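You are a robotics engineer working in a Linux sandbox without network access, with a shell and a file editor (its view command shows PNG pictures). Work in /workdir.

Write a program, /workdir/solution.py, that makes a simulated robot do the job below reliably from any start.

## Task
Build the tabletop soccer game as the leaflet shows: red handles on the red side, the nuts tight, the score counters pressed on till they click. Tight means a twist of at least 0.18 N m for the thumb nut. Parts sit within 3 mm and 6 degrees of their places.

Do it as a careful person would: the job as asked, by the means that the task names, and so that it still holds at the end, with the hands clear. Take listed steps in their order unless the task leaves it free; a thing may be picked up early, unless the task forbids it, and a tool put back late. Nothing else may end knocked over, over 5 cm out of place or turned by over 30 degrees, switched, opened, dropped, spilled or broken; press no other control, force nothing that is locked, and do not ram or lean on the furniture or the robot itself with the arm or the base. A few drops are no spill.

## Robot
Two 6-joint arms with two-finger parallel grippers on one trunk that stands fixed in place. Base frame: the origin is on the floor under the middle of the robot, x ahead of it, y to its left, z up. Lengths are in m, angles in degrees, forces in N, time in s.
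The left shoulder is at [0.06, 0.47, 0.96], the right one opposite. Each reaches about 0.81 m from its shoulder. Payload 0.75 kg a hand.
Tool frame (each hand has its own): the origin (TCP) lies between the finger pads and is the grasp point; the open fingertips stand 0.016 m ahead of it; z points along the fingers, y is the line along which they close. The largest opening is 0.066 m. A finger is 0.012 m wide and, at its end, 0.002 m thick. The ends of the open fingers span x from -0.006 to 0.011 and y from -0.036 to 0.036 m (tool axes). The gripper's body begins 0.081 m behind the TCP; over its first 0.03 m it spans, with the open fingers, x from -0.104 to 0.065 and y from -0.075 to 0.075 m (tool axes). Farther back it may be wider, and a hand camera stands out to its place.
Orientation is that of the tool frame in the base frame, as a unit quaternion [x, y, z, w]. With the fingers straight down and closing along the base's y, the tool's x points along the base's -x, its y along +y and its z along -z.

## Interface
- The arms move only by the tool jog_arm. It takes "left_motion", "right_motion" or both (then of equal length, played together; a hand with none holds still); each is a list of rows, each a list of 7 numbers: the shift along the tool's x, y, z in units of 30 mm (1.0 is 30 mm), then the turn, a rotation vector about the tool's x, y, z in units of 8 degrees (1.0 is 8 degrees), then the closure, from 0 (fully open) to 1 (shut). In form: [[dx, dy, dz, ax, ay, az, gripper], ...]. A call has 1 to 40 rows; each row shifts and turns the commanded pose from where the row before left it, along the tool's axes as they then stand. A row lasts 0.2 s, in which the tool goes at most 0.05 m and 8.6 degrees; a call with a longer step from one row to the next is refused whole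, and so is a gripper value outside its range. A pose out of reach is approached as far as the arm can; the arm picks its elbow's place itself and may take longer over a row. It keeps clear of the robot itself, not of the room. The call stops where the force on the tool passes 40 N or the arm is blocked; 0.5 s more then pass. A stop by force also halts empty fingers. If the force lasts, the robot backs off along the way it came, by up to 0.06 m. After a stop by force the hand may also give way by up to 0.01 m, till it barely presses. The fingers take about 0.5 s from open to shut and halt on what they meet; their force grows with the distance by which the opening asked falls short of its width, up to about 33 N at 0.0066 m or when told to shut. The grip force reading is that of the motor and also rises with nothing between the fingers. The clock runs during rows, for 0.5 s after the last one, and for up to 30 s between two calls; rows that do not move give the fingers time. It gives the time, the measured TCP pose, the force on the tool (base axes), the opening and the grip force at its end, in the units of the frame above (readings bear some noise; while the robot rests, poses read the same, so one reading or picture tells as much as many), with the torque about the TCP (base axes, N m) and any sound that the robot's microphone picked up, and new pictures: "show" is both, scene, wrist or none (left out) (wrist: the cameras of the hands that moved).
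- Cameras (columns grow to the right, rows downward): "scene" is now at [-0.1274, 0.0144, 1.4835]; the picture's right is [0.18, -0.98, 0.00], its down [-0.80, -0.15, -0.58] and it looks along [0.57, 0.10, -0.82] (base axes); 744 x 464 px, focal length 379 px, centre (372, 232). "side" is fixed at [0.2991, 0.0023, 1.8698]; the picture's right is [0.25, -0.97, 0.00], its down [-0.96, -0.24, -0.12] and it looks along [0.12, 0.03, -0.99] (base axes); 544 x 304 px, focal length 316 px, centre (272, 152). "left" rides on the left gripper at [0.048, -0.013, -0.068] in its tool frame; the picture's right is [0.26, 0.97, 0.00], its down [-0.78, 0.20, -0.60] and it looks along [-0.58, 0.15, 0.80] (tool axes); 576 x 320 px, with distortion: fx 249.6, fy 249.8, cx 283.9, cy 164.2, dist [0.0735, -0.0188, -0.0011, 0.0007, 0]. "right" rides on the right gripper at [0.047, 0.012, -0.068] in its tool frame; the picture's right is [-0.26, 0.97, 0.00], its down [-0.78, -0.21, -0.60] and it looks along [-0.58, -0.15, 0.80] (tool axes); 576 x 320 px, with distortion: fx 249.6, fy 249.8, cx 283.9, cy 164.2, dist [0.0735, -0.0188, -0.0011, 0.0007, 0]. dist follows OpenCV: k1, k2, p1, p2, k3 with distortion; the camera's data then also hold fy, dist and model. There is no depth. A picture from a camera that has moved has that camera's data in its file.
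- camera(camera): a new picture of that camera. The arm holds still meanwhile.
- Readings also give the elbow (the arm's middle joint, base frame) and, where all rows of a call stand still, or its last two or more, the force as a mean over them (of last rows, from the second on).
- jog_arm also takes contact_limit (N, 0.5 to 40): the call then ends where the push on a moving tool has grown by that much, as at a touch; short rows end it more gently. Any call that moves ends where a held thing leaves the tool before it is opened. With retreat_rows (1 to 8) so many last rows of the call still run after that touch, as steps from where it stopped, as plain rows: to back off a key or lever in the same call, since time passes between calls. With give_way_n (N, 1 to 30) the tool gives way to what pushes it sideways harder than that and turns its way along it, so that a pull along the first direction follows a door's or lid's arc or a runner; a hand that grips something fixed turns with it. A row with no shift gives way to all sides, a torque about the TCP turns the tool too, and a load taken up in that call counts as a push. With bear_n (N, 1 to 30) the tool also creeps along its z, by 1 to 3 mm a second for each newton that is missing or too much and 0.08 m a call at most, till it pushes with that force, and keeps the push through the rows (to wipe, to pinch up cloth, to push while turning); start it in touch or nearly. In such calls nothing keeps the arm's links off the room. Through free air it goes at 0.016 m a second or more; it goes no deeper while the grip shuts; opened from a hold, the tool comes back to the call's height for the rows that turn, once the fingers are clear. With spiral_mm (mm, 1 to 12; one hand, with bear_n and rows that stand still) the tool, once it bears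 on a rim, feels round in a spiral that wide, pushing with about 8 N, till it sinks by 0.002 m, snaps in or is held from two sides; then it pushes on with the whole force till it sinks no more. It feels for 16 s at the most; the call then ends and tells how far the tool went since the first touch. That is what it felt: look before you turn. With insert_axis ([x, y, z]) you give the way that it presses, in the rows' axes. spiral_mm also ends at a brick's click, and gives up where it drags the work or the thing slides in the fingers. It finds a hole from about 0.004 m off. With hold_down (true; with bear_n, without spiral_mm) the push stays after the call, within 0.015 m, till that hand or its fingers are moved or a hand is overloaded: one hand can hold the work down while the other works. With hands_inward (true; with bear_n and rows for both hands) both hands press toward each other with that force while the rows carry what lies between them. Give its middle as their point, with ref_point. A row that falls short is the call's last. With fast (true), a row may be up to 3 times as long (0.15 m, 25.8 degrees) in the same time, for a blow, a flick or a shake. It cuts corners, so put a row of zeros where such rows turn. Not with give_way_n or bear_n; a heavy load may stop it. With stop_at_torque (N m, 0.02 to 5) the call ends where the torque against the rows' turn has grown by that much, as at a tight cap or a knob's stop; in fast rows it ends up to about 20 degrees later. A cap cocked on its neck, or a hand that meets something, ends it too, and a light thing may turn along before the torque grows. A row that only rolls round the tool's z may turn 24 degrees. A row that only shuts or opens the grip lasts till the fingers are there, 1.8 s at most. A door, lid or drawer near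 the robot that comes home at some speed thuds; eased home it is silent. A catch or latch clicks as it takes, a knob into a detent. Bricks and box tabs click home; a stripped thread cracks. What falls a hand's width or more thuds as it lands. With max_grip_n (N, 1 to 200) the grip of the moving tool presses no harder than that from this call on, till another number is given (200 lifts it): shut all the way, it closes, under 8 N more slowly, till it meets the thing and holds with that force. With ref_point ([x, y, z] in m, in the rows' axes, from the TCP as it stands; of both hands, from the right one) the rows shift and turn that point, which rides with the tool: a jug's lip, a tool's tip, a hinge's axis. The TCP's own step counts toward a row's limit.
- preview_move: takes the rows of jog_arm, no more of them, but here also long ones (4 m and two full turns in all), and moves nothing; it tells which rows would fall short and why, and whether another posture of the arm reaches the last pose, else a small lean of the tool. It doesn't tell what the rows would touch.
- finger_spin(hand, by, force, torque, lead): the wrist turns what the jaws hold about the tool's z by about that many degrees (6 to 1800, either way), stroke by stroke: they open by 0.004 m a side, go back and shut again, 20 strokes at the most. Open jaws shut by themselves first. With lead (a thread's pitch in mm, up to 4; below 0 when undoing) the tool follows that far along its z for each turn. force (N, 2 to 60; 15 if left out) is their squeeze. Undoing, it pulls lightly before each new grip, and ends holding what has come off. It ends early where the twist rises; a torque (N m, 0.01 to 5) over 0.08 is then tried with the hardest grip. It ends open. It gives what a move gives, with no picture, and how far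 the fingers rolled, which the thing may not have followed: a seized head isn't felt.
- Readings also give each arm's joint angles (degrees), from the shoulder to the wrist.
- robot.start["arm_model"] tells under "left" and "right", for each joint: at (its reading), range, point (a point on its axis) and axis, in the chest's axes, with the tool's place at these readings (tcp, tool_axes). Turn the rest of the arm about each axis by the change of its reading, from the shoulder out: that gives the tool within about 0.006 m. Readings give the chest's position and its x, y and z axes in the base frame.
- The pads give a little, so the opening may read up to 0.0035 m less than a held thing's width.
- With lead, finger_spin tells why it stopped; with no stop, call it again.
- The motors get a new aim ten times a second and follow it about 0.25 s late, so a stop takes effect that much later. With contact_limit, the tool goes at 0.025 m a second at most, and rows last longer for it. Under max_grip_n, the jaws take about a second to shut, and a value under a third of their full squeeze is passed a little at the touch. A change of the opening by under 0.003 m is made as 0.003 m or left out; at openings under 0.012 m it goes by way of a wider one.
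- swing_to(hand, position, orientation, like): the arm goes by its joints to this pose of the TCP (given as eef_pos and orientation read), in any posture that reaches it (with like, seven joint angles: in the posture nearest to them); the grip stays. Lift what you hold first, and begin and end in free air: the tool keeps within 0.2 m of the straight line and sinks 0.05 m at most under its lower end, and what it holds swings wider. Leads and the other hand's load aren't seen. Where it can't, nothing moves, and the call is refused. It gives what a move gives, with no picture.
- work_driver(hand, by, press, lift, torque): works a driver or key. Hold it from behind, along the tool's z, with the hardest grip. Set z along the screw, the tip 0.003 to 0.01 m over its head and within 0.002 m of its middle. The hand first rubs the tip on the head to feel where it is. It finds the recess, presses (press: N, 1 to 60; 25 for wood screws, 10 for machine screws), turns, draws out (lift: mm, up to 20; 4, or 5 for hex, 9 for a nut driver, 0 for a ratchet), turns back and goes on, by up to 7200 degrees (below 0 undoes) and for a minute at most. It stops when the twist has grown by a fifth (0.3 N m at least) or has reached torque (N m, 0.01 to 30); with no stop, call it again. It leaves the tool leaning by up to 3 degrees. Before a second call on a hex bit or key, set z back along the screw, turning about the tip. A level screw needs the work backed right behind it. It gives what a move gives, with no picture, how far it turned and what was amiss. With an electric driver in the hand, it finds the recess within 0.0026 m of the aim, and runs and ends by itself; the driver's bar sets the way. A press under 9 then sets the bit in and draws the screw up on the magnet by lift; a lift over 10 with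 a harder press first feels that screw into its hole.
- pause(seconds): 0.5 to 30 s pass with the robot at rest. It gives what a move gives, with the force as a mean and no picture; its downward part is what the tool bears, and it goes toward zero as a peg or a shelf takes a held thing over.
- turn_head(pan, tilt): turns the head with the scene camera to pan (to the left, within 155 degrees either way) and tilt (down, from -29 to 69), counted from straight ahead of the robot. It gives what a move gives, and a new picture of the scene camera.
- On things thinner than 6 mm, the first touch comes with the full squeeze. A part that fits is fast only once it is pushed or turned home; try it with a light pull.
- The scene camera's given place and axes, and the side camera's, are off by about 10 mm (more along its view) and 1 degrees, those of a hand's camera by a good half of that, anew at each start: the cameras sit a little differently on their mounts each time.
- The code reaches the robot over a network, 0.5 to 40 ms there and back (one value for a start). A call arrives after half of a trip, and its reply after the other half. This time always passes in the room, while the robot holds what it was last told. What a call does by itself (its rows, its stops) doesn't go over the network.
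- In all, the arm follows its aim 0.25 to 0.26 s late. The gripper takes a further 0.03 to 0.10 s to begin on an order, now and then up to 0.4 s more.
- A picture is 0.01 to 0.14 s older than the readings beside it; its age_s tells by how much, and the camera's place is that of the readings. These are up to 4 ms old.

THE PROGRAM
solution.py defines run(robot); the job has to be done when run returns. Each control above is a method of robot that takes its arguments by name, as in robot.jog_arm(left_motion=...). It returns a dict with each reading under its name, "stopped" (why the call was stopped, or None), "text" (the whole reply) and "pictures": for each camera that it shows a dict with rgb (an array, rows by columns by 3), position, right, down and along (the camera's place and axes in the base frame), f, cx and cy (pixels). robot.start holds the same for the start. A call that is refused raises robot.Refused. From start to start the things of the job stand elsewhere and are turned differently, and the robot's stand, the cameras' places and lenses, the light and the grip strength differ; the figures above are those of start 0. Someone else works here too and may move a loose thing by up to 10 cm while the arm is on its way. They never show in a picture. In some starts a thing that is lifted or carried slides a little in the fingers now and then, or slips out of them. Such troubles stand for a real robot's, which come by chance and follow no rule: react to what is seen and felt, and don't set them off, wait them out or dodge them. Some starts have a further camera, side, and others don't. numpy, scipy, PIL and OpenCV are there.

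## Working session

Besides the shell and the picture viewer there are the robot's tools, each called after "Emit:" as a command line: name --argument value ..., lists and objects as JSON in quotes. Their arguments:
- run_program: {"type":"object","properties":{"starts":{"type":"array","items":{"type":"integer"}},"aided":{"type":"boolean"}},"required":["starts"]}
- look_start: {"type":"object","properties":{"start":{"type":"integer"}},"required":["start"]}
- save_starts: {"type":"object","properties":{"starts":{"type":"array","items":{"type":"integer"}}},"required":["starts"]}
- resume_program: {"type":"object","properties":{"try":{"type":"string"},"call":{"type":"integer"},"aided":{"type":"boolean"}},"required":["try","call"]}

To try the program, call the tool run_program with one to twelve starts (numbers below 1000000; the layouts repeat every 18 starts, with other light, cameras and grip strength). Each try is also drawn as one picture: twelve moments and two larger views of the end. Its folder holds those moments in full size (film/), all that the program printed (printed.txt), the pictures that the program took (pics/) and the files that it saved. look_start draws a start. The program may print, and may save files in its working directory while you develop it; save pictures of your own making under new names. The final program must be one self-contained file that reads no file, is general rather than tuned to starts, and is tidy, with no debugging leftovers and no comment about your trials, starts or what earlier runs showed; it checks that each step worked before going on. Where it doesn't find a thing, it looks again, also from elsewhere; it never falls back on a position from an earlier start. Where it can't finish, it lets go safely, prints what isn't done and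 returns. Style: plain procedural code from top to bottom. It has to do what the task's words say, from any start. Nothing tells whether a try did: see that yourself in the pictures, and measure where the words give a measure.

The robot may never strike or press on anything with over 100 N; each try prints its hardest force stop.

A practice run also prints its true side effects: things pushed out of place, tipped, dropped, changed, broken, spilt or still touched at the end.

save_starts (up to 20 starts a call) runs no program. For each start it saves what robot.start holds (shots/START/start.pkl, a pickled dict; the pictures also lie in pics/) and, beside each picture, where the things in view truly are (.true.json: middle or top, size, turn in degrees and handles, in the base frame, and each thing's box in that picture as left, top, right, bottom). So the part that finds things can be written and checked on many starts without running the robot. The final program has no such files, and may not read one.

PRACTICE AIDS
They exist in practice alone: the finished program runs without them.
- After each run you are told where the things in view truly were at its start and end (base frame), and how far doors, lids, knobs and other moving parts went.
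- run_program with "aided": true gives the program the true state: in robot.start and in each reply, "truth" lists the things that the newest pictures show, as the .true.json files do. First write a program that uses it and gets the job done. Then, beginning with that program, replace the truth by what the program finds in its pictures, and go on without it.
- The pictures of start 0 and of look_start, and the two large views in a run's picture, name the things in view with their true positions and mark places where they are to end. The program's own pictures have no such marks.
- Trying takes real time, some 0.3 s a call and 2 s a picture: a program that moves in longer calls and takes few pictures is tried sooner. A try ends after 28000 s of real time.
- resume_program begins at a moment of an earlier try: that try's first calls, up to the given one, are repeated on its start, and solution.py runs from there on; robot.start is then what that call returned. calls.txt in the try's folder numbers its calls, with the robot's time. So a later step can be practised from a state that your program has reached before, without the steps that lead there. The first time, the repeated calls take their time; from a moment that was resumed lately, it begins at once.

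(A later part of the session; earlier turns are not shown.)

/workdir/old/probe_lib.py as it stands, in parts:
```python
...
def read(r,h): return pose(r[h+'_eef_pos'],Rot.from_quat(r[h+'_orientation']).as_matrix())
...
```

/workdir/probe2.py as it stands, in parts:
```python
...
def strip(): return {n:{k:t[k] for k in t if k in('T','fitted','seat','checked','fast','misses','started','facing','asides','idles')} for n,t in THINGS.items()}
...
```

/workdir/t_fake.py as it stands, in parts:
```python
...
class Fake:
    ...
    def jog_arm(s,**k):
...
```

View /workdir/v/v.png

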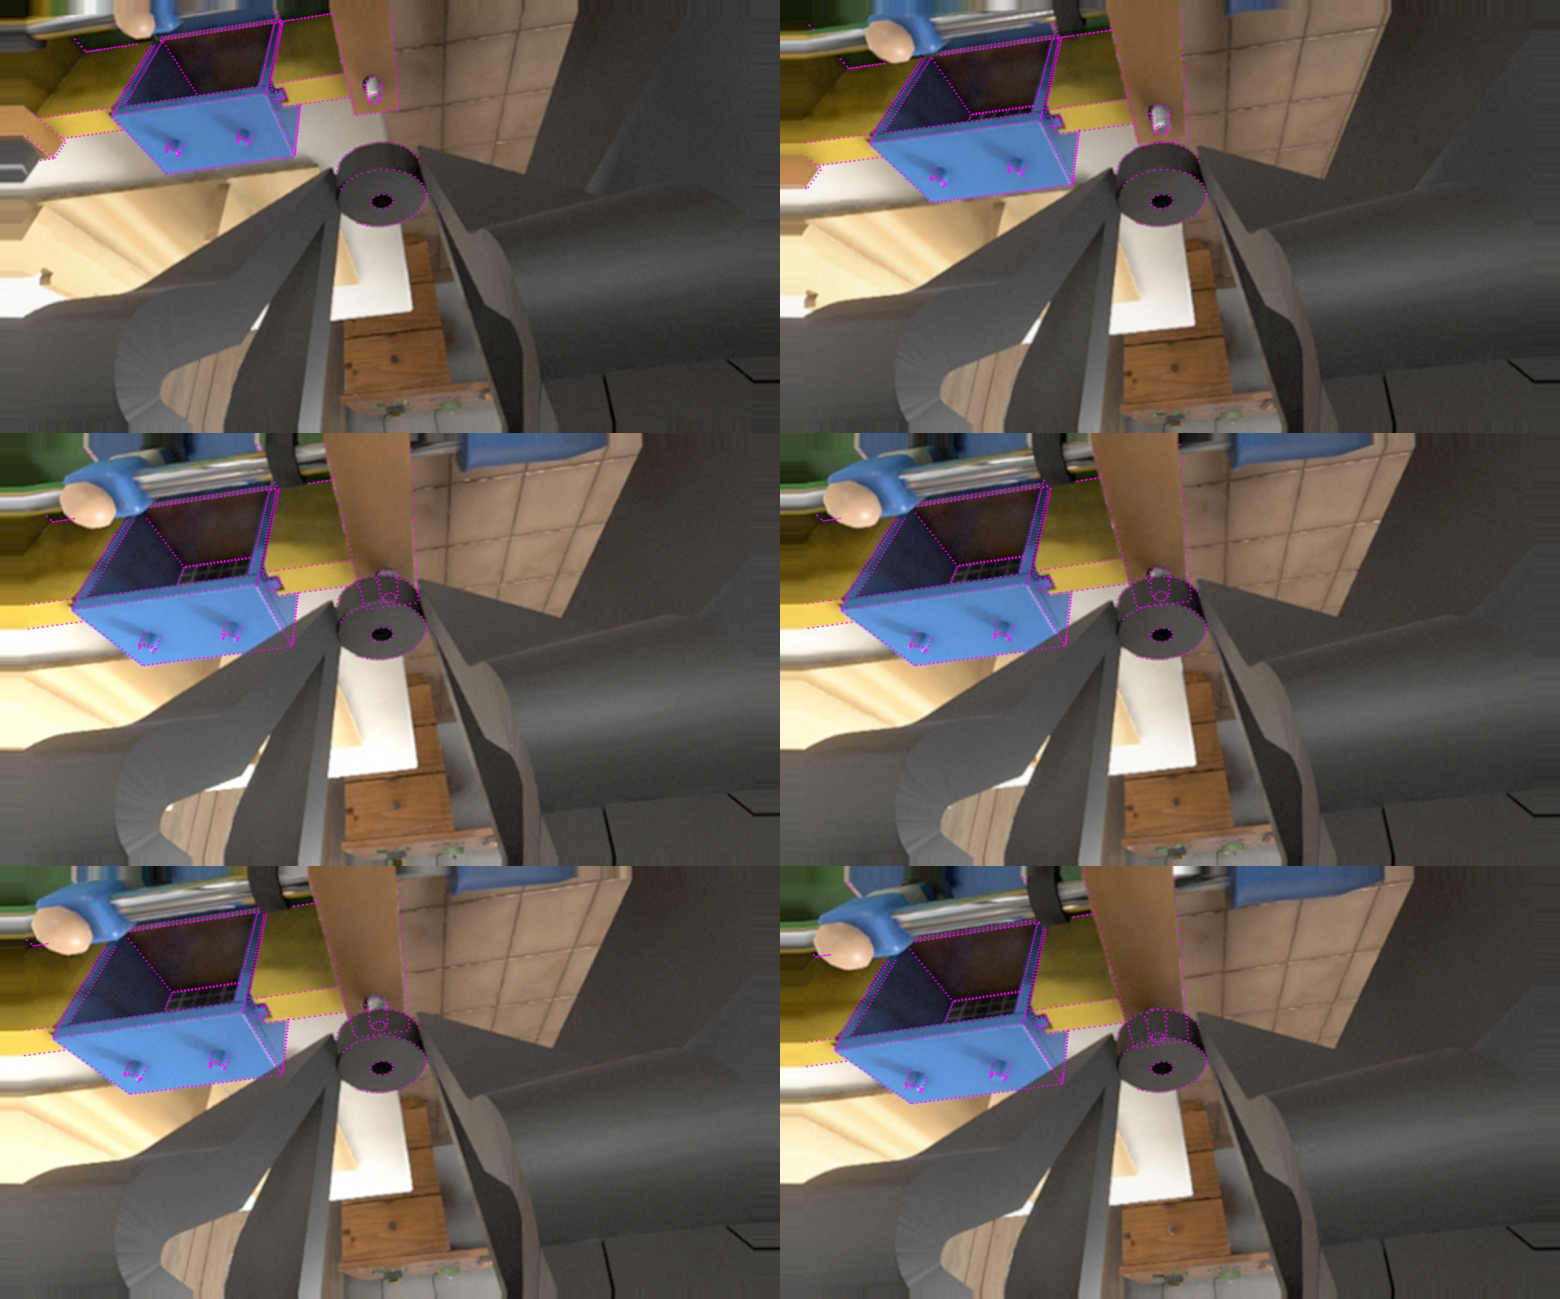

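```bash
cd /workdir && ls runs/048_start161/film; cat runs/048_start161/printed.txt; ls runs/048_start161/pics | grep png | tail -12 | tr '\n' ' '; python - <<'E'
import cv2,numpy as np,glob,os
fs=sorted(glob.glob('runs/048_start161/pics/*.png'))[-12:]
ims=[]
for f in fs:
    im=cv2.imread(f); im=cv2.resize(im,(480,267)); im=(255*(im/255.)**.75).astype(np.uint8)
    cv2.putText(im,os.path.basename(f),(5,18),0,.6,(0,255,0),2); ims.append(im)
cv2.imwrite('v/v.png',np.vstack([np.hstack(ims[i:i+3]) for i in range(0,len(ims),3)]))
E
```

```text
00_0s.png
01_88s.png
02_227s.png
03_451s.png
04_863s.png
05_1185s.png
06_1460s.png
07_1995s.png
08_2722s.png
09_3352s.png
10_3913s.png
11_4349s.png
The game is built.
742_right.png 759_right.png 763_right.png 767_right.png 798_right.png 829_right.png 859_right.png 891_right.png 922_right.png 952_right.png 979_right.png 990_right.png 
```

View /workdir/v/v.png

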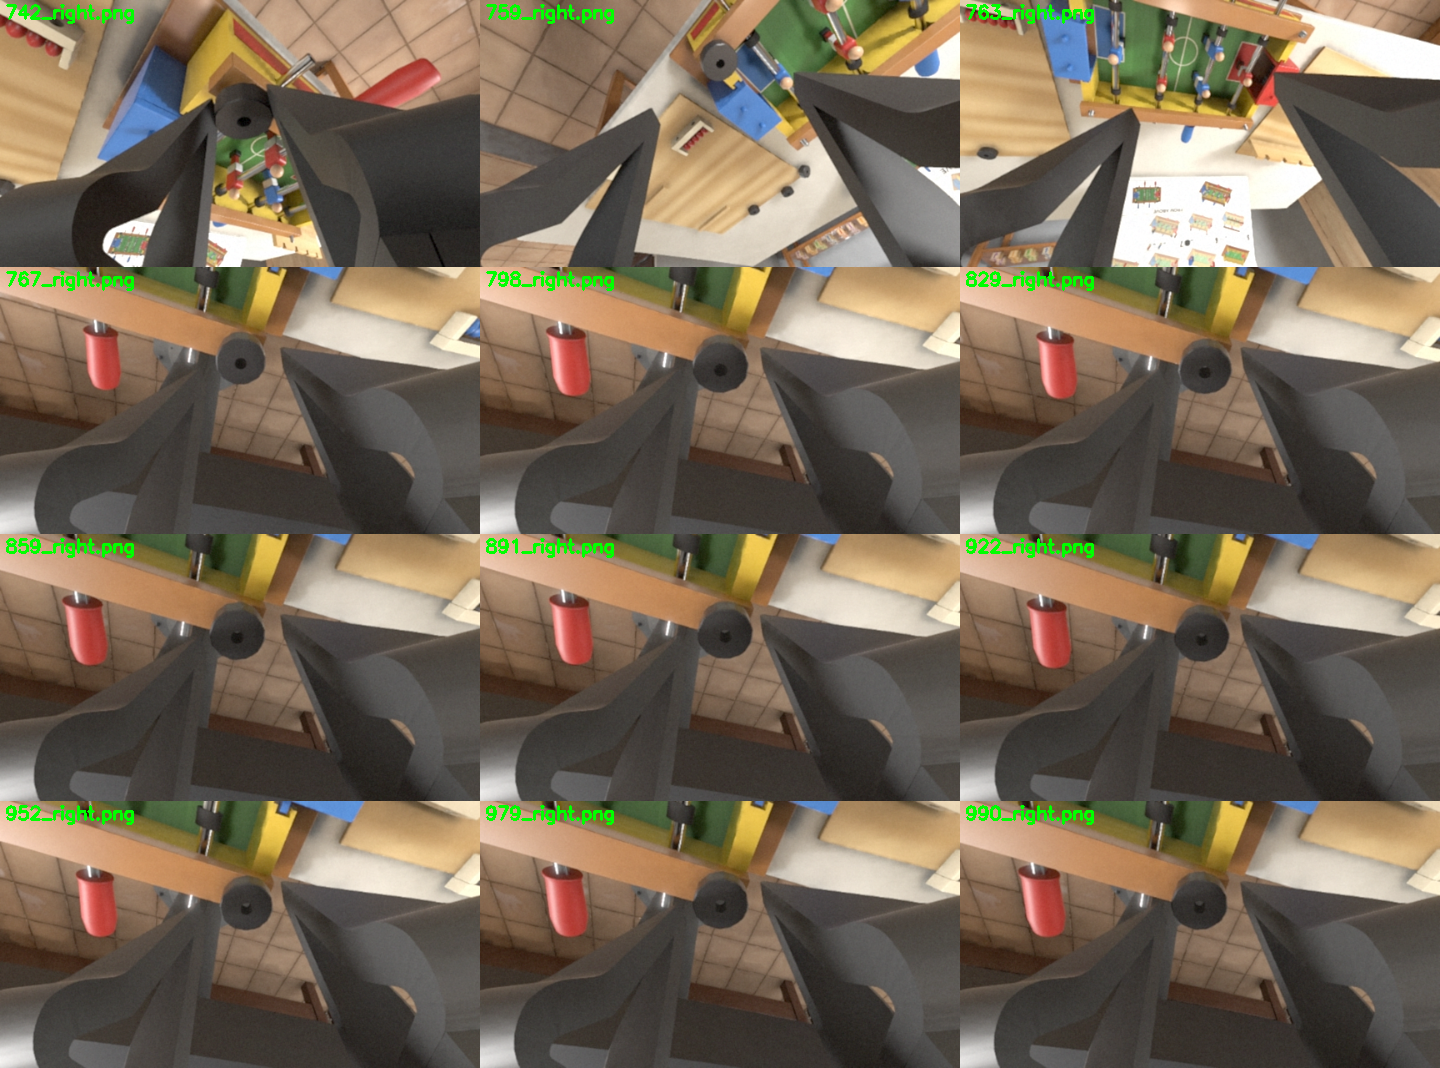

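```bash
cd /workdir && python - <<'E'
import cv2,numpy as np,glob,os
fs=sorted(glob.glob('runs/048_start161/pics/*.png'),key=lambda f:int(os.path.basename(f).split('_')[0]))
print(len(fs),[os.path.basename(f)[:-4] for f in fs[-110:]])
fs=fs[-90::5]
ims=[]
for f in fs:
    im=cv2.imread(f); im=cv2.resize(im,(480,267)); im=(255*(im/255.)**.75).astype(np.uint8)
    cv2.putText(im,os.path.basename(f),(5,18),0,.6,(0,255,0),2); ims.append(im)
cv2.imwrite('v/v.png',np.vstack([np.hstack(ims[i:i+3]) for i in range(0,len(ims),3)]))
E
```

```text
258 ['1449_right', '1468_right', '1482_right', '1487_right', '1512_right', '1514_right', '1521_right', '1542_right', '1548_left', '1555_right', '1570_right', '1581_right', '1598_right', '1602_right', '1616_right', '1632_right', '1636_right', '1649_right', '1667_right', '1671_right', '1687_right', '1704_right', '1711_left', '1715_left', '1722_right', '1735_right', '1752_right', '1756_right', '1770_right', '1789_right', '1793_right', '1797_right', '1814_right', '1843_left', '1847_left', '1851_left', '1868_left', '1871_left', '1879_left', '1887_left', '1897_left', '1917_left', '1923_right', '1929_left', '1960_left', '1990_left', '2021_left', '2052_left', '2082_left', '2112_left', '2141_left', '2158_left', '2171_left', '2175_left', '2181_right', '2186_right', '2195_right', '2210_right', '2215_right', '2230_right', '2252_left', '2256_left', '2260_left', '2278_left', '2280_left', '2290_left', '2303_left', '2318_left', '2323_left', '2354_left', '2386_left', '2417_left', '2442_left', '2474_left', '2506_left', '2537_left', '2553_left', '2567_left', '2583_left', '2589_right', '2593_right', '2632_right', '2663_left', '2667_left', '2673_right', '2689_right', '2691_right', '2701_right', '2712_right', '2727_right', '2731_right', '2735_right', '2750_right',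 '2764_right', '2770_left', '2776_right', '2815_right', '2849_left', '2853_left', '2857_left', '2879_left', '2881_left', '2891_left', '2902_left', '2913_left', '2928_left', '2932_left', '2938_right', '2942_right', '2948_left']
```

View /workdir/v/v.png

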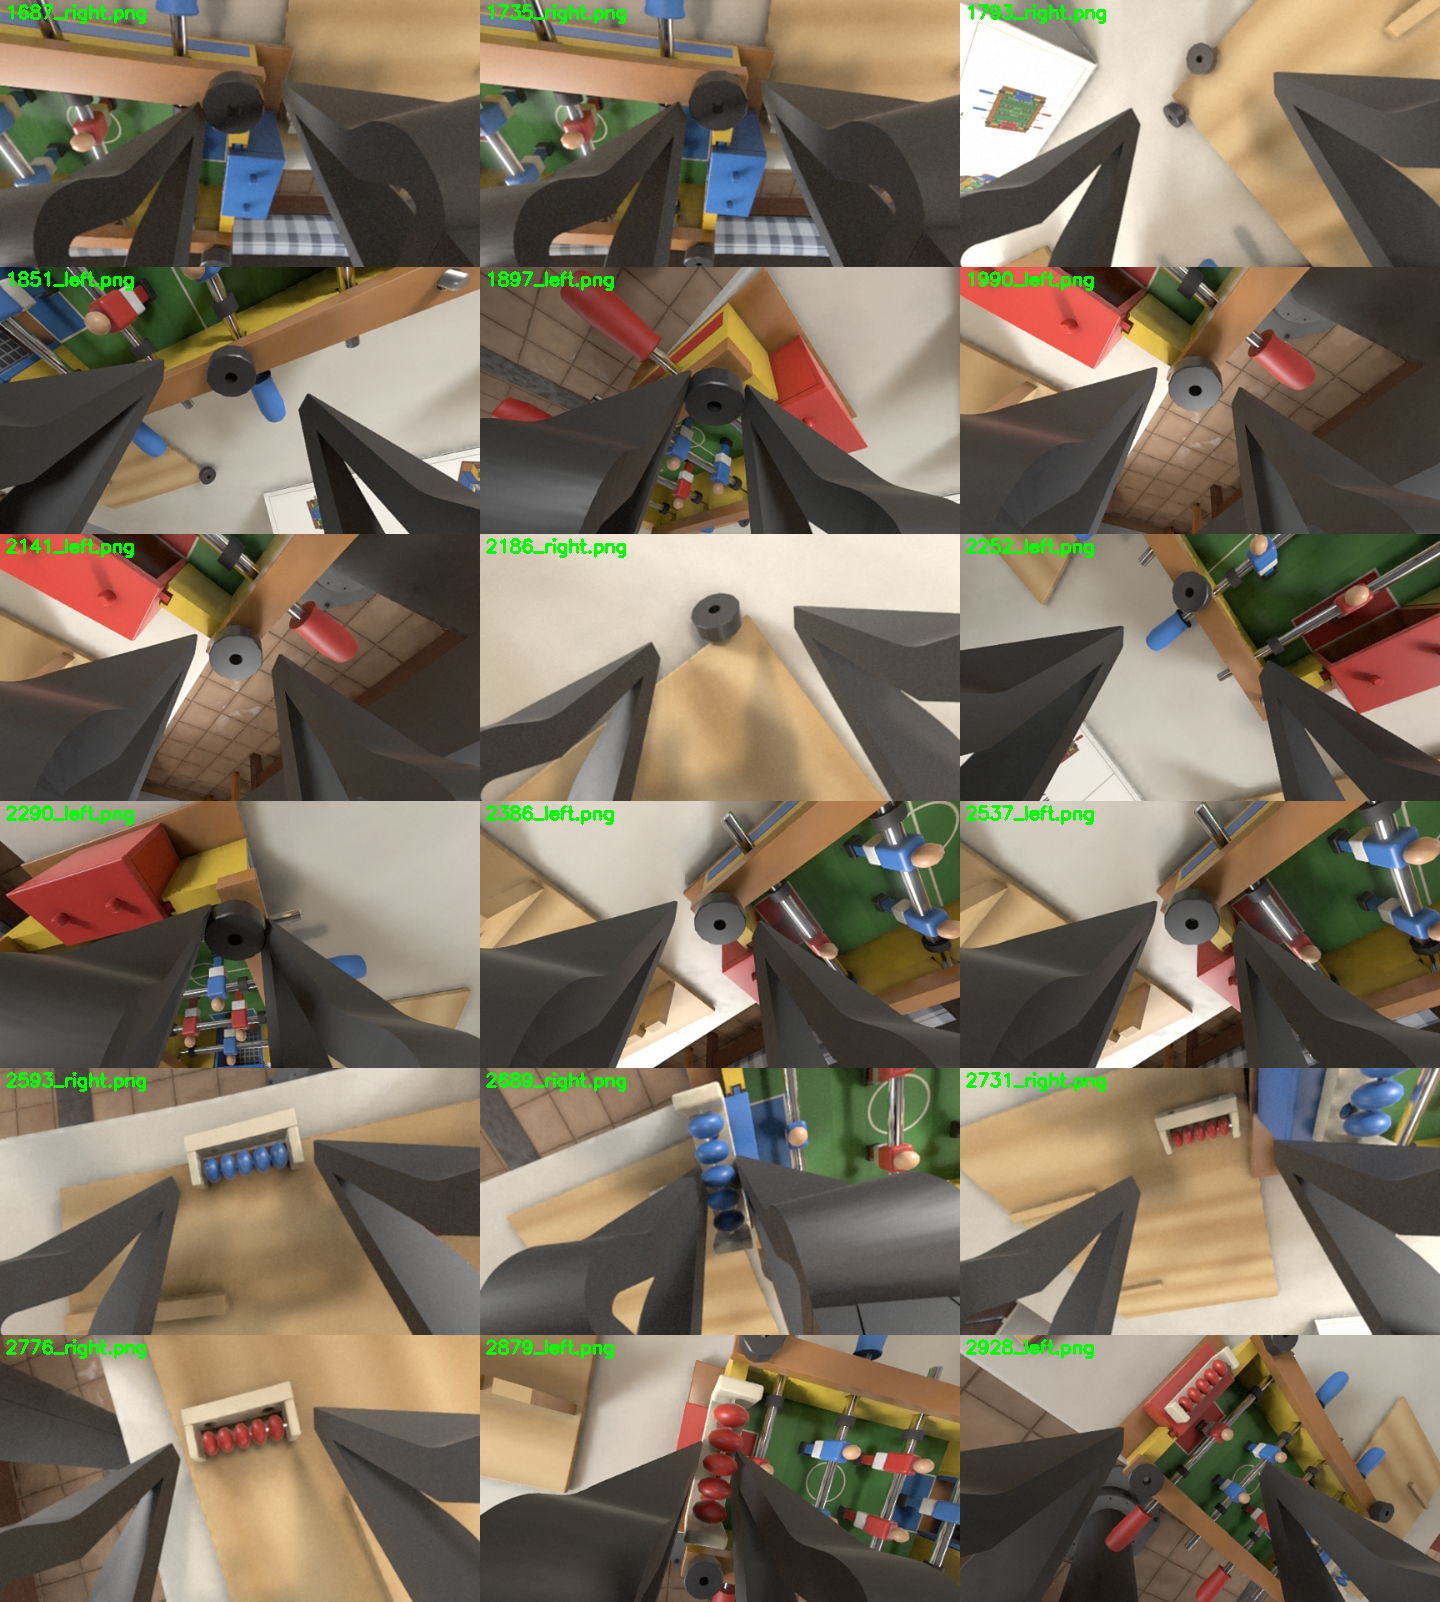

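View /workdir/runs/048_start161/film/11_4349s.png

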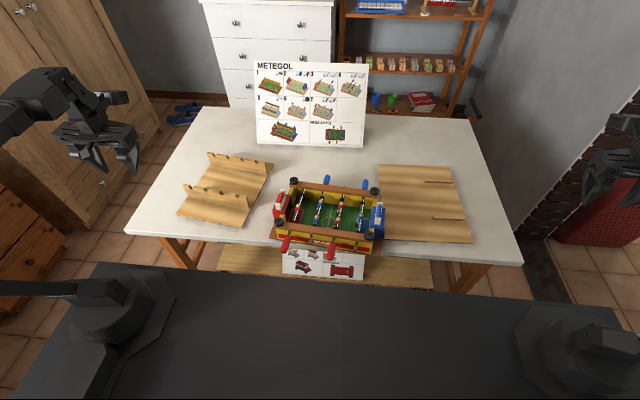

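```bash
cd /workdir && cat > solution.py <<'E'
import numpy as np
from scipy.spatial.transform import Rotation
def tell(tag, r):
    print(tag, {k: r[k] for k in r if k.startswith("right_") or k == "clock"})
    for t in r.get("truth", []) or []:
        s = str(t)
        if "nut" in s or "box" in s or "rail" in s:
            print("   ", s[:330])
def run(robot):
    tell("start", robot.start)
    r = robot.jog_arm(right_motion=[[0, 0, 0, 0, 0, 0, 1]], show="both"); tell("held", r)
    c = 1 - 0.038 / 0.066
    r = robot.jog_arm(right_motion=[[0, 0, 0, 0, 0, 0, c]] * 4, show="both"); tell("opened", r)
    r = robot.jog_arm(right_motion=[[0, 0, 0, 0, 0, 0, c]] * 4, show="wrist"); tell("opened2", r)
    up = Rotation.from_quat(r["right_orientation"]).as_matrix().T @ [0, 0, 0.2]
    r = robot.jog_arm(right_motion=[[*up, 0, 0, 0, c]] * 4, show="both"); tell("lifted", r)
E
```

```text
(no output)
```

Emit:
resume_program --try "048_start152" --call 1906 --aided true

```text
start 152: the program ran to its end; ended at 2819 s after 4 calls; force stops 0; side effects: mg nut0 on the floor; picture: runs/049_start152/film.png
truly, at the start (base frame, m): soccer game box middle [0.482, 0.022, 0.784], turned 154.0 degrees; red keeper rod middle [0.488, 0.336, 0.787], turned -91.0 degrees; blue striker rod middle [0.49, 0.443, 0.787], turned -91.0 degrees; red striker rod middle [0.487, 0.281, 0.787], turned -91.0 degrees; blue keeper rod middle [0.489, 0.387, 0.787], turned -91.0 degrees; red goal middle [0.593, -0.274, 0.783], turned -90.0 degrees; top rail middle [0.485, -0.348, 0.762], turned 0.0 degrees; blue goal middle [0.486, -0.267, 0.783], turned -171.0 degrees; top rail middle [0.515, -0.411, 0.762], turned 176.0 degrees; red score counter middle [0.365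, -0.2, 0.762], turned -90.0 degrees; thumb nut middle [0.62, -0.197, 0.755], turned -90.0 degrees; thumb nut middle [0.311, -0.251, 0.749], turned -27.0 degrees; blue score counter middle [0.397, -0.237, 0.756], turned 80.0 degrees; thumb nut middle [0.448, -0.178, 0.755], turned 114.0 degrees; thumb nut middle [0.566, -0.225, 0.755], turned -18.0 degrees; soccer parts board middle [0.485, -0.3, 0.748], turned -90.0 degrees
truly, at the end (base frame, m): 
808, 0.82]}
    {'name': 'top rail', 'centre': [0.441, 0.011, 0.814], 'size': [0.278, 0.02, 0.012], 'yaw': -90.0, 'tilt': 0, 'foot_top_z': [0.808, 0.82]}
    {'name': 'thumb nut', 'centre': [0.586, 0.537, 0.072], 'size': [0.027, 0.027, 0.015], 'yaw': -77.0, 'tilt': 87, 'foot_top_z': [0.055, 0.089]}
    {'name': 'thumb nut', 'centre': [0.279, -0.113, 0.827], 'size': [0.027, 0.027, 0.015], 'yaw': 30.0, 'tilt': 0, 'foot_top_z': [0.82, 0.835]}
    {'name': 'thumb nut', 'centre': [0.441, -0.113, 0.827], 'size': [0.027, 0.027, 0.015], 'yaw': -95.0, 'tilt': 0, 'foot_top_z': [0.82, 0.835]}
    {'name': 'thumb nut', 'centre': [0.441, 0.137, 0.827], 'size': [0.027, 0.027, 0.015], 'yaw': -44.0, 'tilt': 0, 'foot_top_z': [0.82, 0.835]}
opened2 {'clock': 2817.2, 'right_eef_pos': [0.284, 0.1276, 0.8586], 'right_orientation': [-0.306, 0.937, 0.035, 0.163], 'right_ft_force': [-0.5, -1.7, -0.1], 'right_mean force': [-0.31, -0.6, 0.03], 'right_wrist_torque': [-0.13, 0.09, -0.03], 'right_opening': 0.0382, 'right_grasp_force': 0.0, 'right_joint angles': [73.5, 59.7, 0.0, 32.7, -13.6, 73.8, 39.5], 'right_elbow': [0.142, -0.1929, 1.0602]}
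    {'name': 'soccer game box', 'centre': [0.36, 0.012, 0.784], 'size': [0.334, 0.174, 0.089], 'yaw': 90.0, 'tilt': 0, 'foot_top_z': [0.74, 0.829]}
    {'name': 'top rail', 'centre': [0.28, 0.012, 0.814], 'size': [0.278, 0.02, 0.012], 'yaw': 90.0, 'tilt': 0, 'foot_top_z': [0.808, 0.82]}
    {'name': 'top rail', 'centre': [0.441, 0.011, 0.814], 'size': [0.278, 0.02, 0.012], 'yaw': -90.0, 'tilt': 0, 'foot_top_z': [0.808, 0.82]}
    {'name': 'thumb nut', 'centre': [1.369, 1.076, 0.014], 'size': [0.027, 0.027, 0.015], 'yaw': 30.0, 'tilt': 90, 'foot_top_z': [-0.001, 0.028]}
    {'name': 'thumb nut', 'centre': [0.279, -0.113, 0.827], 'size': [0.027, 0.027, 0.015], 'yaw': 30.0, 'tilt': 0, 'foot_top_z': [0.82, 0.835]}
    {'name': 'thumb nut', 'centre': [0.441, -0.113, 0.827], 'size': [0.027, 0.027, 0.015], 'yaw': -95.0, 'tilt': 0, 'foot_top_z': [0.82, 0.835]}
    {'name': 'thumb nut', 'centre': [0.441, 0.137, 0.827], 'size': [0.027, 0.027, 0.015], 'yaw': -44.0, 'tilt': 0, 'foot_top_z': [0.82, 0.835]}
lifted {'clock': 2818.6, 'right_eef_pos': [0.2822, 0.1239, 0.8633], 'right_orientation': [-0.31, 0.938, 0.026, 0.156], 'right_ft_force': [-1.1, -2.4, -4.0], 'right_wrist_torque': [0.11, -0.07, 0.0], 'right_opening': 0.0382, 'right_grasp_force': 0.1, 'right_joint angles': [73.5, 59.9, 0.0, 31.2, -13.2, 76.5, 38.6], 'right_elbow': [0.142, -0.1921, 1.0591]}
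```

```bash
cd /workdir && cp solution.py dbg_152.py && cp old/final_048.py solution.py && ls runs | tail -2
```

```text
048_start162
049_start152
```

```bash
cd /workdir && cmp solution.py old/final_048.py && echo "solution.py = final_048"; grep -v "top rail" runs/049_start152/printed.txt | grep -v "0.827\]" | cut -c1-420; ls runs/049_start152/pics | grep png | sort -n | tail -9; python - <<'E'
import cv2,numpy as np,glob,os
fs=sorted(glob.glob('runs/049_start152/pics/*right.png'),key=lambda f:int(os.path.basename(f).split('_')[0]))[-4:]
ims=[]
for f in fs:
    im=cv2.imread(f); im=cv2.resize(im,(768,427)); im=(255*(im/255.)**.7).astype(np.uint8)
    cv2.putText(im,os.path.basename(f),(5,18),0,.6,(0,255,0),2); ims.append(im)
cv2.imwrite('v/v.png',np.vstack([np.hstack(ims[i:i+2]) for i in range(0,len(ims),2)]))
E
```

```text
solution.py = final_048
start {'clock': 2813.6, 'right_eef_pos': [0.2839, 0.1276, 0.8579], 'right_orientation': [-0.306, 0.937, 0.035, 0.163], 'right_ft_force': [-2.5, -10.3, -1.2], 'right_wrist_torque': [0.11, 0.01, -0.01], 'right_opening': 0.0252, 'right_grasp_force': 32.5, 'right_joint angles': [73.5, 59.8, 0.0, 32.7, -13.5, 73.8, 39.5], 'right_elbow': [0.142, -0.1929, 1.0602]}
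    {'name': 'soccer game box', 'centre': [0.36, 0.012, 0.784], 'size': [0.334, 0.174, 0.089], 'yaw': 90.0, 'tilt': 0, 'foot_top_z': [0.74, 0.829]}
    {'name': 'thumb nut', 'centre': [0.281, 0.139, 0.844], 'size': [0.027, 0.027, 0.015], 'yaw': -69.0, 'tilt': 1, 'foot_top_z': [0.836, 0.852]}
held {'clock': 2814.3, 'right_eef_pos': [0.2838, 0.1275, 0.8582], 'right_orientation': [-0.306, 0.937, 0.035, 0.163], 'right_ft_force': [-2.3, -8.6, -1.2], 'right_mean force': [-2.82, -9.34, -1.32], 'right_wrist_torque': [0.13, -0.02, 0.03], 'right_opening': 0.0252, 'right_grasp_force': 31.7, 'right_joint angles': [73.5, 59.8, 0.0, 32.7, -13.5, 73.9, 39.5], 'right_elbow': [0.142, -0.1929, 1.0602]}
    {'name': 'soccer game box', 'centre': [0.36, 0.012, 0.784], 'size': [0.334, 0.174, 0.089], 'yaw': 90.0, 'tilt': 0, 'foot_top_z': [0.74, 0.829]}
    {'name': 'thumb nut', 'centre': [0.281, 0.139, 0.844], 'size': [0.027, 0.027, 0.015], 'yaw': -69.0, 'tilt': 1, 'foot_top_z': [0.837, 0.852]}
opened {'clock': 2815.8, 'right_eef_pos': [0.2839, 0.1276, 0.8584], 'right_orientation': [-0.306, 0.937, 0.035, 0.163], 'right_ft_force': [0.7, -1.3, 0.3], 'right_mean force': [-0.45, -2.34, -0.07], 'right_wrist_torque': [-0.12, 0.07, -0.03], 'right_opening': 0.0382, 'right_grasp_force': 0.1, 'right_joint angles': [73.5, 59.7, 0.0, 32.7, -13.6, 73.8, 39.5], 'right_elbow': [0.142, -0.1929, 1.0602]}
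    {'name': 'soccer game box', 'centre': [0.36, 0.012, 0.784], 'size': [0.334, 0.174, 0.089], 'yaw': 90.0, 'tilt': 0, 'foot_top_z': [0.74, 0.829]}
    {'name': 'thumb nut', 'centre': [0.586, 0.537, 0.072], 'size': [0.027, 0.027, 0.015], 'yaw': -77.0, 'tilt': 87, 'foot_top_z': [0.055, 0.089]}
opened2 {'clock': 2817.2, 'right_eef_pos': [0.284, 0.1276, 0.8586], 'right_orientation': [-0.306, 0.937, 0.035, 0.163], 'right_ft_force': [-0.5, -1.7, -0.1], 'right_mean force': [-0.31, -0.6, 0.03], 'right_wrist_torque': [-0.13, 0.09, -0.03], 'right_opening': 0.0382, 'right_grasp_force': 0.0, 'right_joint angles': [73.5, 59.7, 0.0, 32.7, -13.6, 73.8, 39.5], 'right_elbow': [0.142, -0.1929, 1.0602]}
    {'name': 'soccer game box', 'centre': [0.36, 0.012, 0.784], 'size': [0.334, 0.174, 0.089], 'yaw': 90.0, 'tilt': 0, 'foot_top_z': [0.74, 0.829]}
    {'name': 'thumb nut', 'centre': [1.369, 1.076, 0.014], 'size': [0.027, 0.027, 0.015], 'yaw': 30.0, 'tilt': 90, 'foot_top_z': [-0.001, 0.028]}
lifted {'clock': 2818.6, 'right_eef_pos': [0.2822, 0.1239, 0.8633], 'right_orientation': [-0.31, 0.938, 0.026, 0.156], 'right_ft_force': [-1.1, -2.4, -4.0], 'right_wrist_torque': [0.11, -0.07, 0.0], 'right_opening': 0.0382, 'right_grasp_force': 0.1, 'right_joint angles': [73.5, 59.9, 0.0, 31.2, -13.2, 76.5, 38.6], 'right_elbow': [0.142, -0.1921, 1.0591]}
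1978_right.png
1978_scene.png
1979_right.png
1979_scene.png
1980_right.png
1981_right.png
1981_scene.png
```

View /workdir/v/v.png

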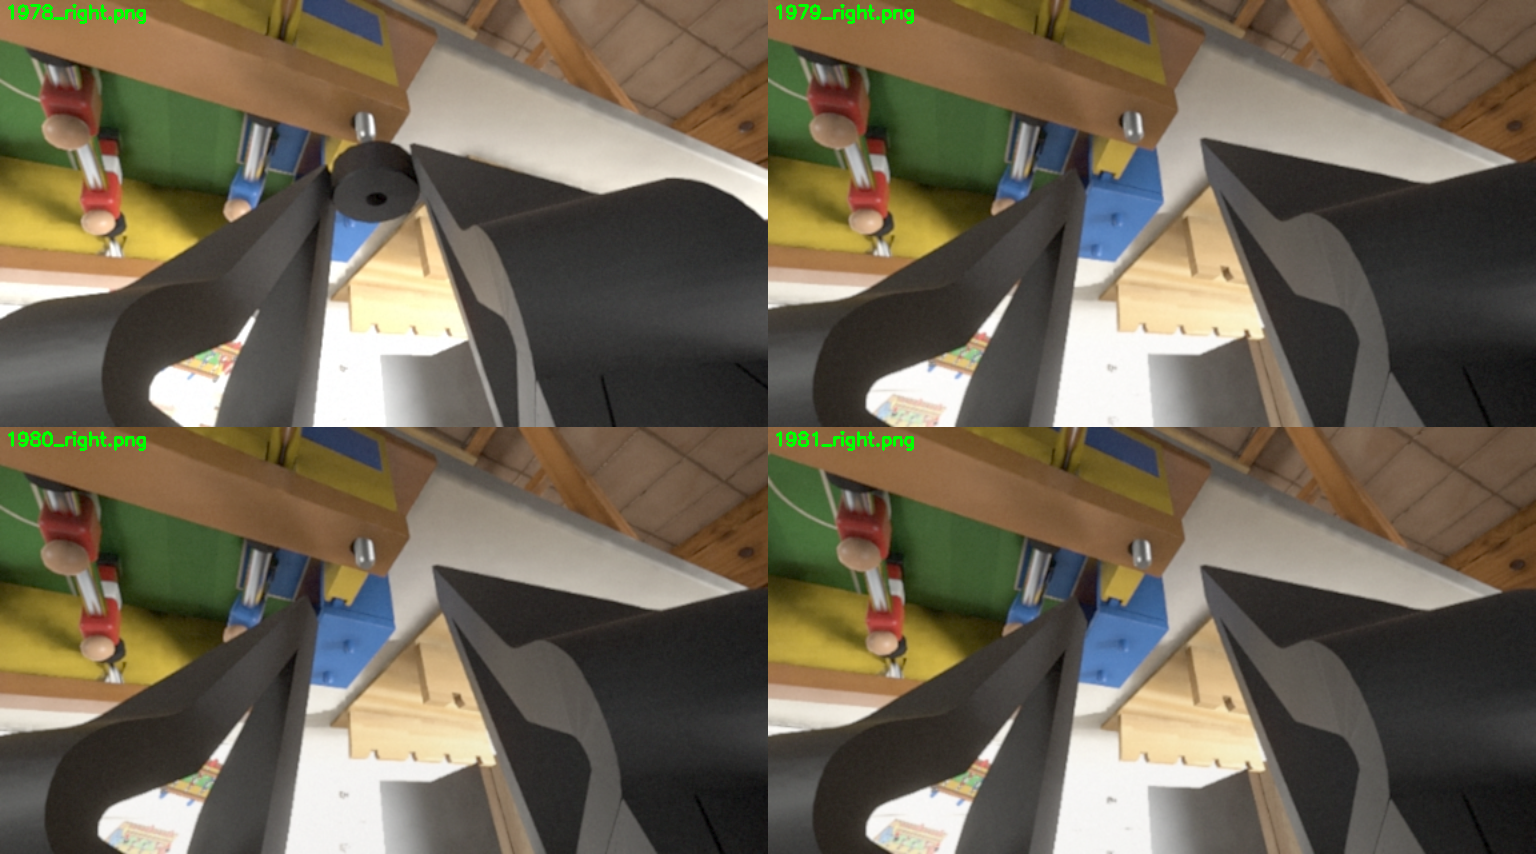

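```bash
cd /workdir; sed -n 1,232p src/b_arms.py
```

```text
# ---------------------------------------------------------------- the arms

TABLE = 0.74
HANDS = ("left", "right")
SIDE = {"left": 1, "right": -1}
OPEN = 0.066
UPPER_ARM, FOREARM, WRIST_TO_TCP = np.hypot(0.06, 0.3), 0.3, 0.2
ELBOW_BEND = np.arctan2(0.06, 0.3) / DEG

STATE = {}  # the robot, its last reply and what is known about the table
ARMS = {}   # for each hand: the commanded pose, the grip, what it holds, and its calibration


def shoulder(hand):
    return np.array([0.06, 0.47 * SIDE[hand], 0.96])


def arm_pose(hand, q):
    """The tool's pose at the six moving joints' angles."""
    q = np.asarray(q, float)
    T = pose(shoulder(hand)) @ turn("z", q[..., 0]) @ turn("y", q[..., 1]) @ shift(0.06, 0, 0.3) @ turn("y", q[..., 2])
    return T @ shift(z=FOREARM) @ turn("z", q[..., 3]) @ turn("y", q[..., 4]) @ turn("z", q[..., 5]) @ shift(z=WRIST_TO_TCP)


def arm_joints(hand, T):
    """The joint angles for a pose of the tool; beyond reach, those of the stretched arm."""
    wrist = T[..., :3, 3] - WRIST_TO_TCP * T[..., :3, 2] - shoulder(hand)
    d = np.clip(length(wrist), 0.1, UPPER_ARM + FOREARM - 1e-6)
    swing = np.arctan2(wrist[..., 1], wrist[..., 0]) / DEG
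    slope = np.arccos(wrist[..., 2] / length(wrist))
    upper = (slope - np.arccos((UPPER_ARM ** 2 + d * d - FOREARM ** 2) / (2 * UPPER_ARM * d))) / DEG - ELBOW_BEND
    fore = (slope + np.arccos((FOREARM ** 2 + d * d - UPPER_ARM ** 2) / (2 * FOREARM * d))) / DEG
    M = inverse(turn("z", swing) @ turn("y", fore)) @ T
    return np.stack([swing, upper, fore - upper, np.arctan2(M[..., 1, 2], M[..., 0, 2]) / DEG,
                     np.arccos(M[..., 2, 2].clip(-1, 1)) / DEG, np.arctan2(M[..., 2, 1], -M[..., 2, 0]) / DEG], -1)


def strain(hand, T):
    """0 for a comfortable posture, more near the arm's limits, infinite beyond them."""
    q = joints_for(hand, T)
    margins = np.stack([(69.2 - q[..., 1]) / 19, (q[..., 2] - 24) / 30, (165 - q[..., 2]) / 15, (115 - np.abs(q[..., 3])) / 40,
                        (q[..., 4] - 14) / 16, (120 - q[..., 4]) / 12, (166 - np.abs(q[..., 5])) / 25], -1)
    return np.where(margins.min(-1) > 0, np.square(1 - margins.clip(0, 1)).sum(-1), np.inf)


def call(control, **arguments):
    """Works one of the robot's controls, and keeps its reply and what was heard. Mishaps raise RuntimeError."""
    try:
        STATE["reply"] = getattr(STATE["robot"], control)(**arguments)
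    except STATE["robot"].Refused as refusal:
        raise RuntimeError("%s was refused: %s" % (control, refusal))
    STATE["heard"] += "".join(line for line in STATE["reply"]["text"].splitlines() if line.startswith("heard"))
    return STATE["reply"]


def read_pose(hand):
    reply = STATE["reply"]
    return pose(reply[hand + "_eef_pos"], Rotation.from_quat(reply[hand + "_orientation"]).as_matrix())


def read_joints(hand):
    return arm_joints(hand, read_pose(hand))


def opening(hand):
    return STATE["reply"][hand + "_opening"]


def tool_pose(hand):
    """Where the tool truly is: the readings with the joints' calibrated offsets."""
    return arm_pose(hand, read_joints(hand) + ARMS[hand]["offsets"])


def joints_for(hand, T):
    """The readings at which the tool truly is at T."""
    return arm_joints(hand, T) - ARMS[hand]["offsets"]


def lags(hand, q):
    """Reading minus command of each joint (friction and weight) while its angle grows, and while it shrinks."""
    out = length(apply(arm_pose(hand, q), [0, 0, -0.1])[:2] - shoulder(hand)[:2])
    usual = [[-0.16, 0.2, -0.2, -0.3, -0.15, -0.2], [0.24, 0.2 + 4.4 * out, 0.95, 0.22, 0.4, 0.25]]
    return usual + ARMS[hand]["trim"]


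def commands_for(hand, path, rest):
    """Commands that lead each joint through its friction along the path; at rest they lie amid the dead band."""
    arm, commands = ARMS[hand], []
    for q in path:
        moving = np.abs(q - arm["planned"]) > 0.04
        arm["way"] = np.where(moving, np.sign(q - arm["planned"]), arm["way"])
        arm["planned"] = np.where(moving, q, arm["planned"])
        growing, shrinking = lags(hand, q)
        middle = arm["planned"] - (growing + shrinking) / 2
        commands.append(middle + arm["way"] * (shrinking - growing) / 2)
    if rest:
        commands += [commands[-1]] * 3 + [middle]
    return arm_pose(hand, commands)


def rows_between(A, B, count, closure):
    D = inverse(A) @ B
    steps = [np.eye(4)] + [pose(D[:3, 3] * k / count, rotation(turn_of(D) * DEG * k / count)) for k in range(1, count + 1)]
    steps = [inverse(a) @ b for a, b in zip(steps, steps[1:])]
    return [[*(S[:3, 3] / 0.03), *(turn_of(S) / 8), closure] for S in steps]


def lose_aim(hand):
    """After a control has moved the hand by itself, the command is only known to lie near the reading."""
    q = read_joints(hand)
    ARMS[hand].update(aim=arm_pose(hand, q - lags(hand, q).mean(0)), planned=q, way=np.zeros(6))


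def command(aims, **options):
    """Plays commanded poses, equally many for each hand given."""
    rows = {hand: [] for hand in aims}
    for step in zip(*aims.values()):
        moves = [inverse(ARMS[hand]["aim"]) @ T for hand, T in zip(aims, step)]
        only_roll = all(length(D[:3, 3]) + length(D[:2, 2]) < 1e-9 for D in moves)
        count = int(max(max(length(D[:3, 3]) / 0.045, length(turn_of(D)) / (16 if only_roll else 8)) for D in moves)) + 1
        for hand, T in zip(aims, step):
            rows[hand] += rows_between(ARMS[hand]["aim"], T, count, ARMS[hand]["closure"])
            ARMS[hand]["aim"] = T
    for first in range(0, len(rows[hand]), 40):
        reply = call("jog_arm", **{hand + "_motion": rows[hand][first:first + 40] for hand in aims}, **options)
        if reply["stopped"] or "short by" in reply["text"]:
            print([l[:60] for l in reply["text"].splitlines() if "short" in l or l.startswith((hand + "_ft", hand + "_eef"))])  # DEV
            for hand in aims:
                lose_aim(hand)
            raise RuntimeError("the arm was stopped: %s" % (reply["stopped"] or "a row fell short"))


def follow(paths, rest=True, free=True, **options):
    """Leads the hands along paths of joint readings. Free moves teach how far the joints lag, unless the arm is stretched."""
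    before = {hand: read_joints(hand) for hand in paths}
    for hand in paths:
        if rest:
            ARMS[hand]["planned"] = before[hand]
    command({hand: commands_for(hand, path, rest) for hand, path in paths.items()}, **options)
    for hand, path in paths.items():
        arm = ARMS[hand]
        if free:
            miss = (read_joints(hand) - arm["planned"]) * (np.abs(arm["planned"] - before[hand]) > 0.04)
            miss *= ramp(arm["planned"][2] + arm["offsets"][2], 24, 36) / max(np.abs(miss).max() / 0.7, 1)
            arm["trim"] = (arm["trim"] + miss * np.where(arm["way"] == [[1], [-1]], 0.7, 0.2)).clip(-2.5, 2.5)
        if rest:
            arm["way"] = np.zeros(6)


def eased(count):
    """Shares of a way that begin and end slowly."""
    u = np.arange(1, count + 1) / count
    return (u + u * u * (3 - 2 * u)) / 2


def line(A, B, step=12 * MM):
    """Poses along the straight way from A to B."""
    x = nudge_between(A, B)
    return nudged(A, eased(int(max(length(x[:3]) * MM / step, length(x[3:]) / 4)) + 1)[:, None] * x)


def raised(T, height):
    return shift(z=height) @ T


def glide(hand, T, step=12 * MM, free=True):
    follow({hand: joints_for(hand, line(tool_pose(hand), T, step))}, free=free)


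def settle(hand, T, within=0.7):
    """Brings the tool to T in free air, to within so many mm if it can."""
    regain_aim(hand)
    for _ in range(4):
        glide(hand, T)
        miss = nudge_between(tool_pose(hand), T)
        if length(miss[:3]) < within and length(miss[3:]) < 0.4 * within:
            break
    print("    settle", _, "%.1f %.2f" % (length(miss[:3]), length(miss[3:])))  # DEV


def feel(hand, z, give=2.5, step=1.5, first=0):
    """Lowers the tool to the height z in short steps, until it is held back by about `give` mm (2 to 3 N each).
    The lag and the push that it has while it sinks freely are only the joints' friction."""
    start, free_lag, free_push = tool_pose(hand), 4.5, 4
    ARMS[hand]["planned"] = read_joints(hand)
    trace = []  # DEV
    way = (start[2, 3] - z) / MM
    for down in np.arange(min(max(first, step), way), way + 6, step):
        follow({hand: [joints_for(hand, raised(start, -down * MM))]}, rest=False, free=False)
        lag, push = (tool_pose(hand) - start)[2, 3] / MM + down, STATE["reply"][hand + "_ft_force"][2]
        trace.append("%.1f/%.0f" % (lag, push))  # DEV
        free_lag, free_push = np.clip(lag, 0, free_lag), np.clip(push, 1.5, free_push)
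        if down - lag > way - 1 or lag - free_lag + min((push - free_push) / 2, give + 1) > give + 2:
            break
    print("    feel", *trace[-8:], "drift", nudge_between(start, tool_pose(hand))[:2].round(1))  # DEV


def relax(hand):
    """Takes the push off the tool where it stands."""
    ARMS[hand].update(planned=read_joints(hand), way=np.zeros(6))
    follow({hand: [read_joints(hand)]}, rest=False, free=False)


def set_opening(hand, width, force=200):
    ARMS[hand]["closure"] = float(np.clip(1 - width / OPEN, 0, 1))
    command({hand: [ARMS[hand]["aim"]] * 4}, max_grip_n=force)


def regain_aim(hand):
    """Tells the arm to be where it is, so that its command is known again: a stop loses it, and long reaches make it drift."""
    for _ in range(3):
        kept = ARMS[hand]["aim"]
        lose_aim(hand)
        T = ARMS[hand]["aim"]
        try:
            reply = call("swing_to", hand=hand, position=list(T[:3, 3]), orientation=list(Rotation.from_matrix(T[:3, :3]).as_quat()),
                         like=list(STATE["reply"][hand + "_joint angles"]))
        except RuntimeError as trouble:  # DEV
            print("   regain", trouble)  # DEV
            ARMS[hand]["aim"] = kept  # DEV
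            return  # DEV
        except RuntimeError:
            ARMS[hand]["aim"] = kept
            return
        if not reply["stopped"]:
            return


def sweep(hand, A, B, fineness=1):
    """Joint angles along the way by the joints from tool pose A to B."""
```

```bash
cd /workdir && python - <<'E'
import glob,re,numpy as np
rows=[]
for f in sorted(glob.glob('runs/047_*/printed.txt')):
    L=open(f).read().split('\n'); prev=''
    for l in L:
        if l.strip().startswith('stroke'):
            v=np.array(l[l.rindex('[')+1:l.rindex(']')].split(),float); n=int(l.split()[1])
            rows.append((f[5:17],'first' if prev.strip().startswith('try') else 'later',n,v,l))
        if l.strip().startswith(('try','nut ')): prev=l
for kind in ('first','later'):
    z=np.array([r[3][2] for r in rows if r[1]==kind]); print(kind,len(z),np.percentile(z,[0,5,25,50,75,95,100]).round(1))
for r in rows:
    if r[1]=='first' or r[3][2]>4.5: print(r[0],r[1],r[4][:200])
E
ls runs/047_start134 | grep -v "^view\|^ck_"; cat src/z_*.py 2>/dev/null | head -90; ls src
```

```text
calls.txt
ck.txt
film
film.png
log.txt
pics
printed.txt
solution.py
a_geometry.py
b_arms.py
c_vision.py
d_parts.py
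e_seeing.py
f_moving.py
h_planning.py
i_handling.py
ii_box.py
j_fitting.py
k_job.pyTraceback (most recent call last):
  File "<stdin>", line 11, in <module>
    return _quantile_unchecked(
        a, q, axis, out, overwrite_input, method, keepdims, weights)
    return _ureduce(a,
                    func=_quantile_ureduce_func,
    ...<5 lines>...
                    overwrite_input=overwrite_input,
                    method=method)
    r = func(a, **kwargs)
    result = _quantile(arr,
                       quantiles=q,
    ...<2 lines>...
                       out=out,
                       weights=wgt)
    slices_having_nans = np.isnan(arr[-1, ...])
                                  ~~~^^^^^^^^^
IndexError: index -1 is out of bounds for axis 0 with size 0
```

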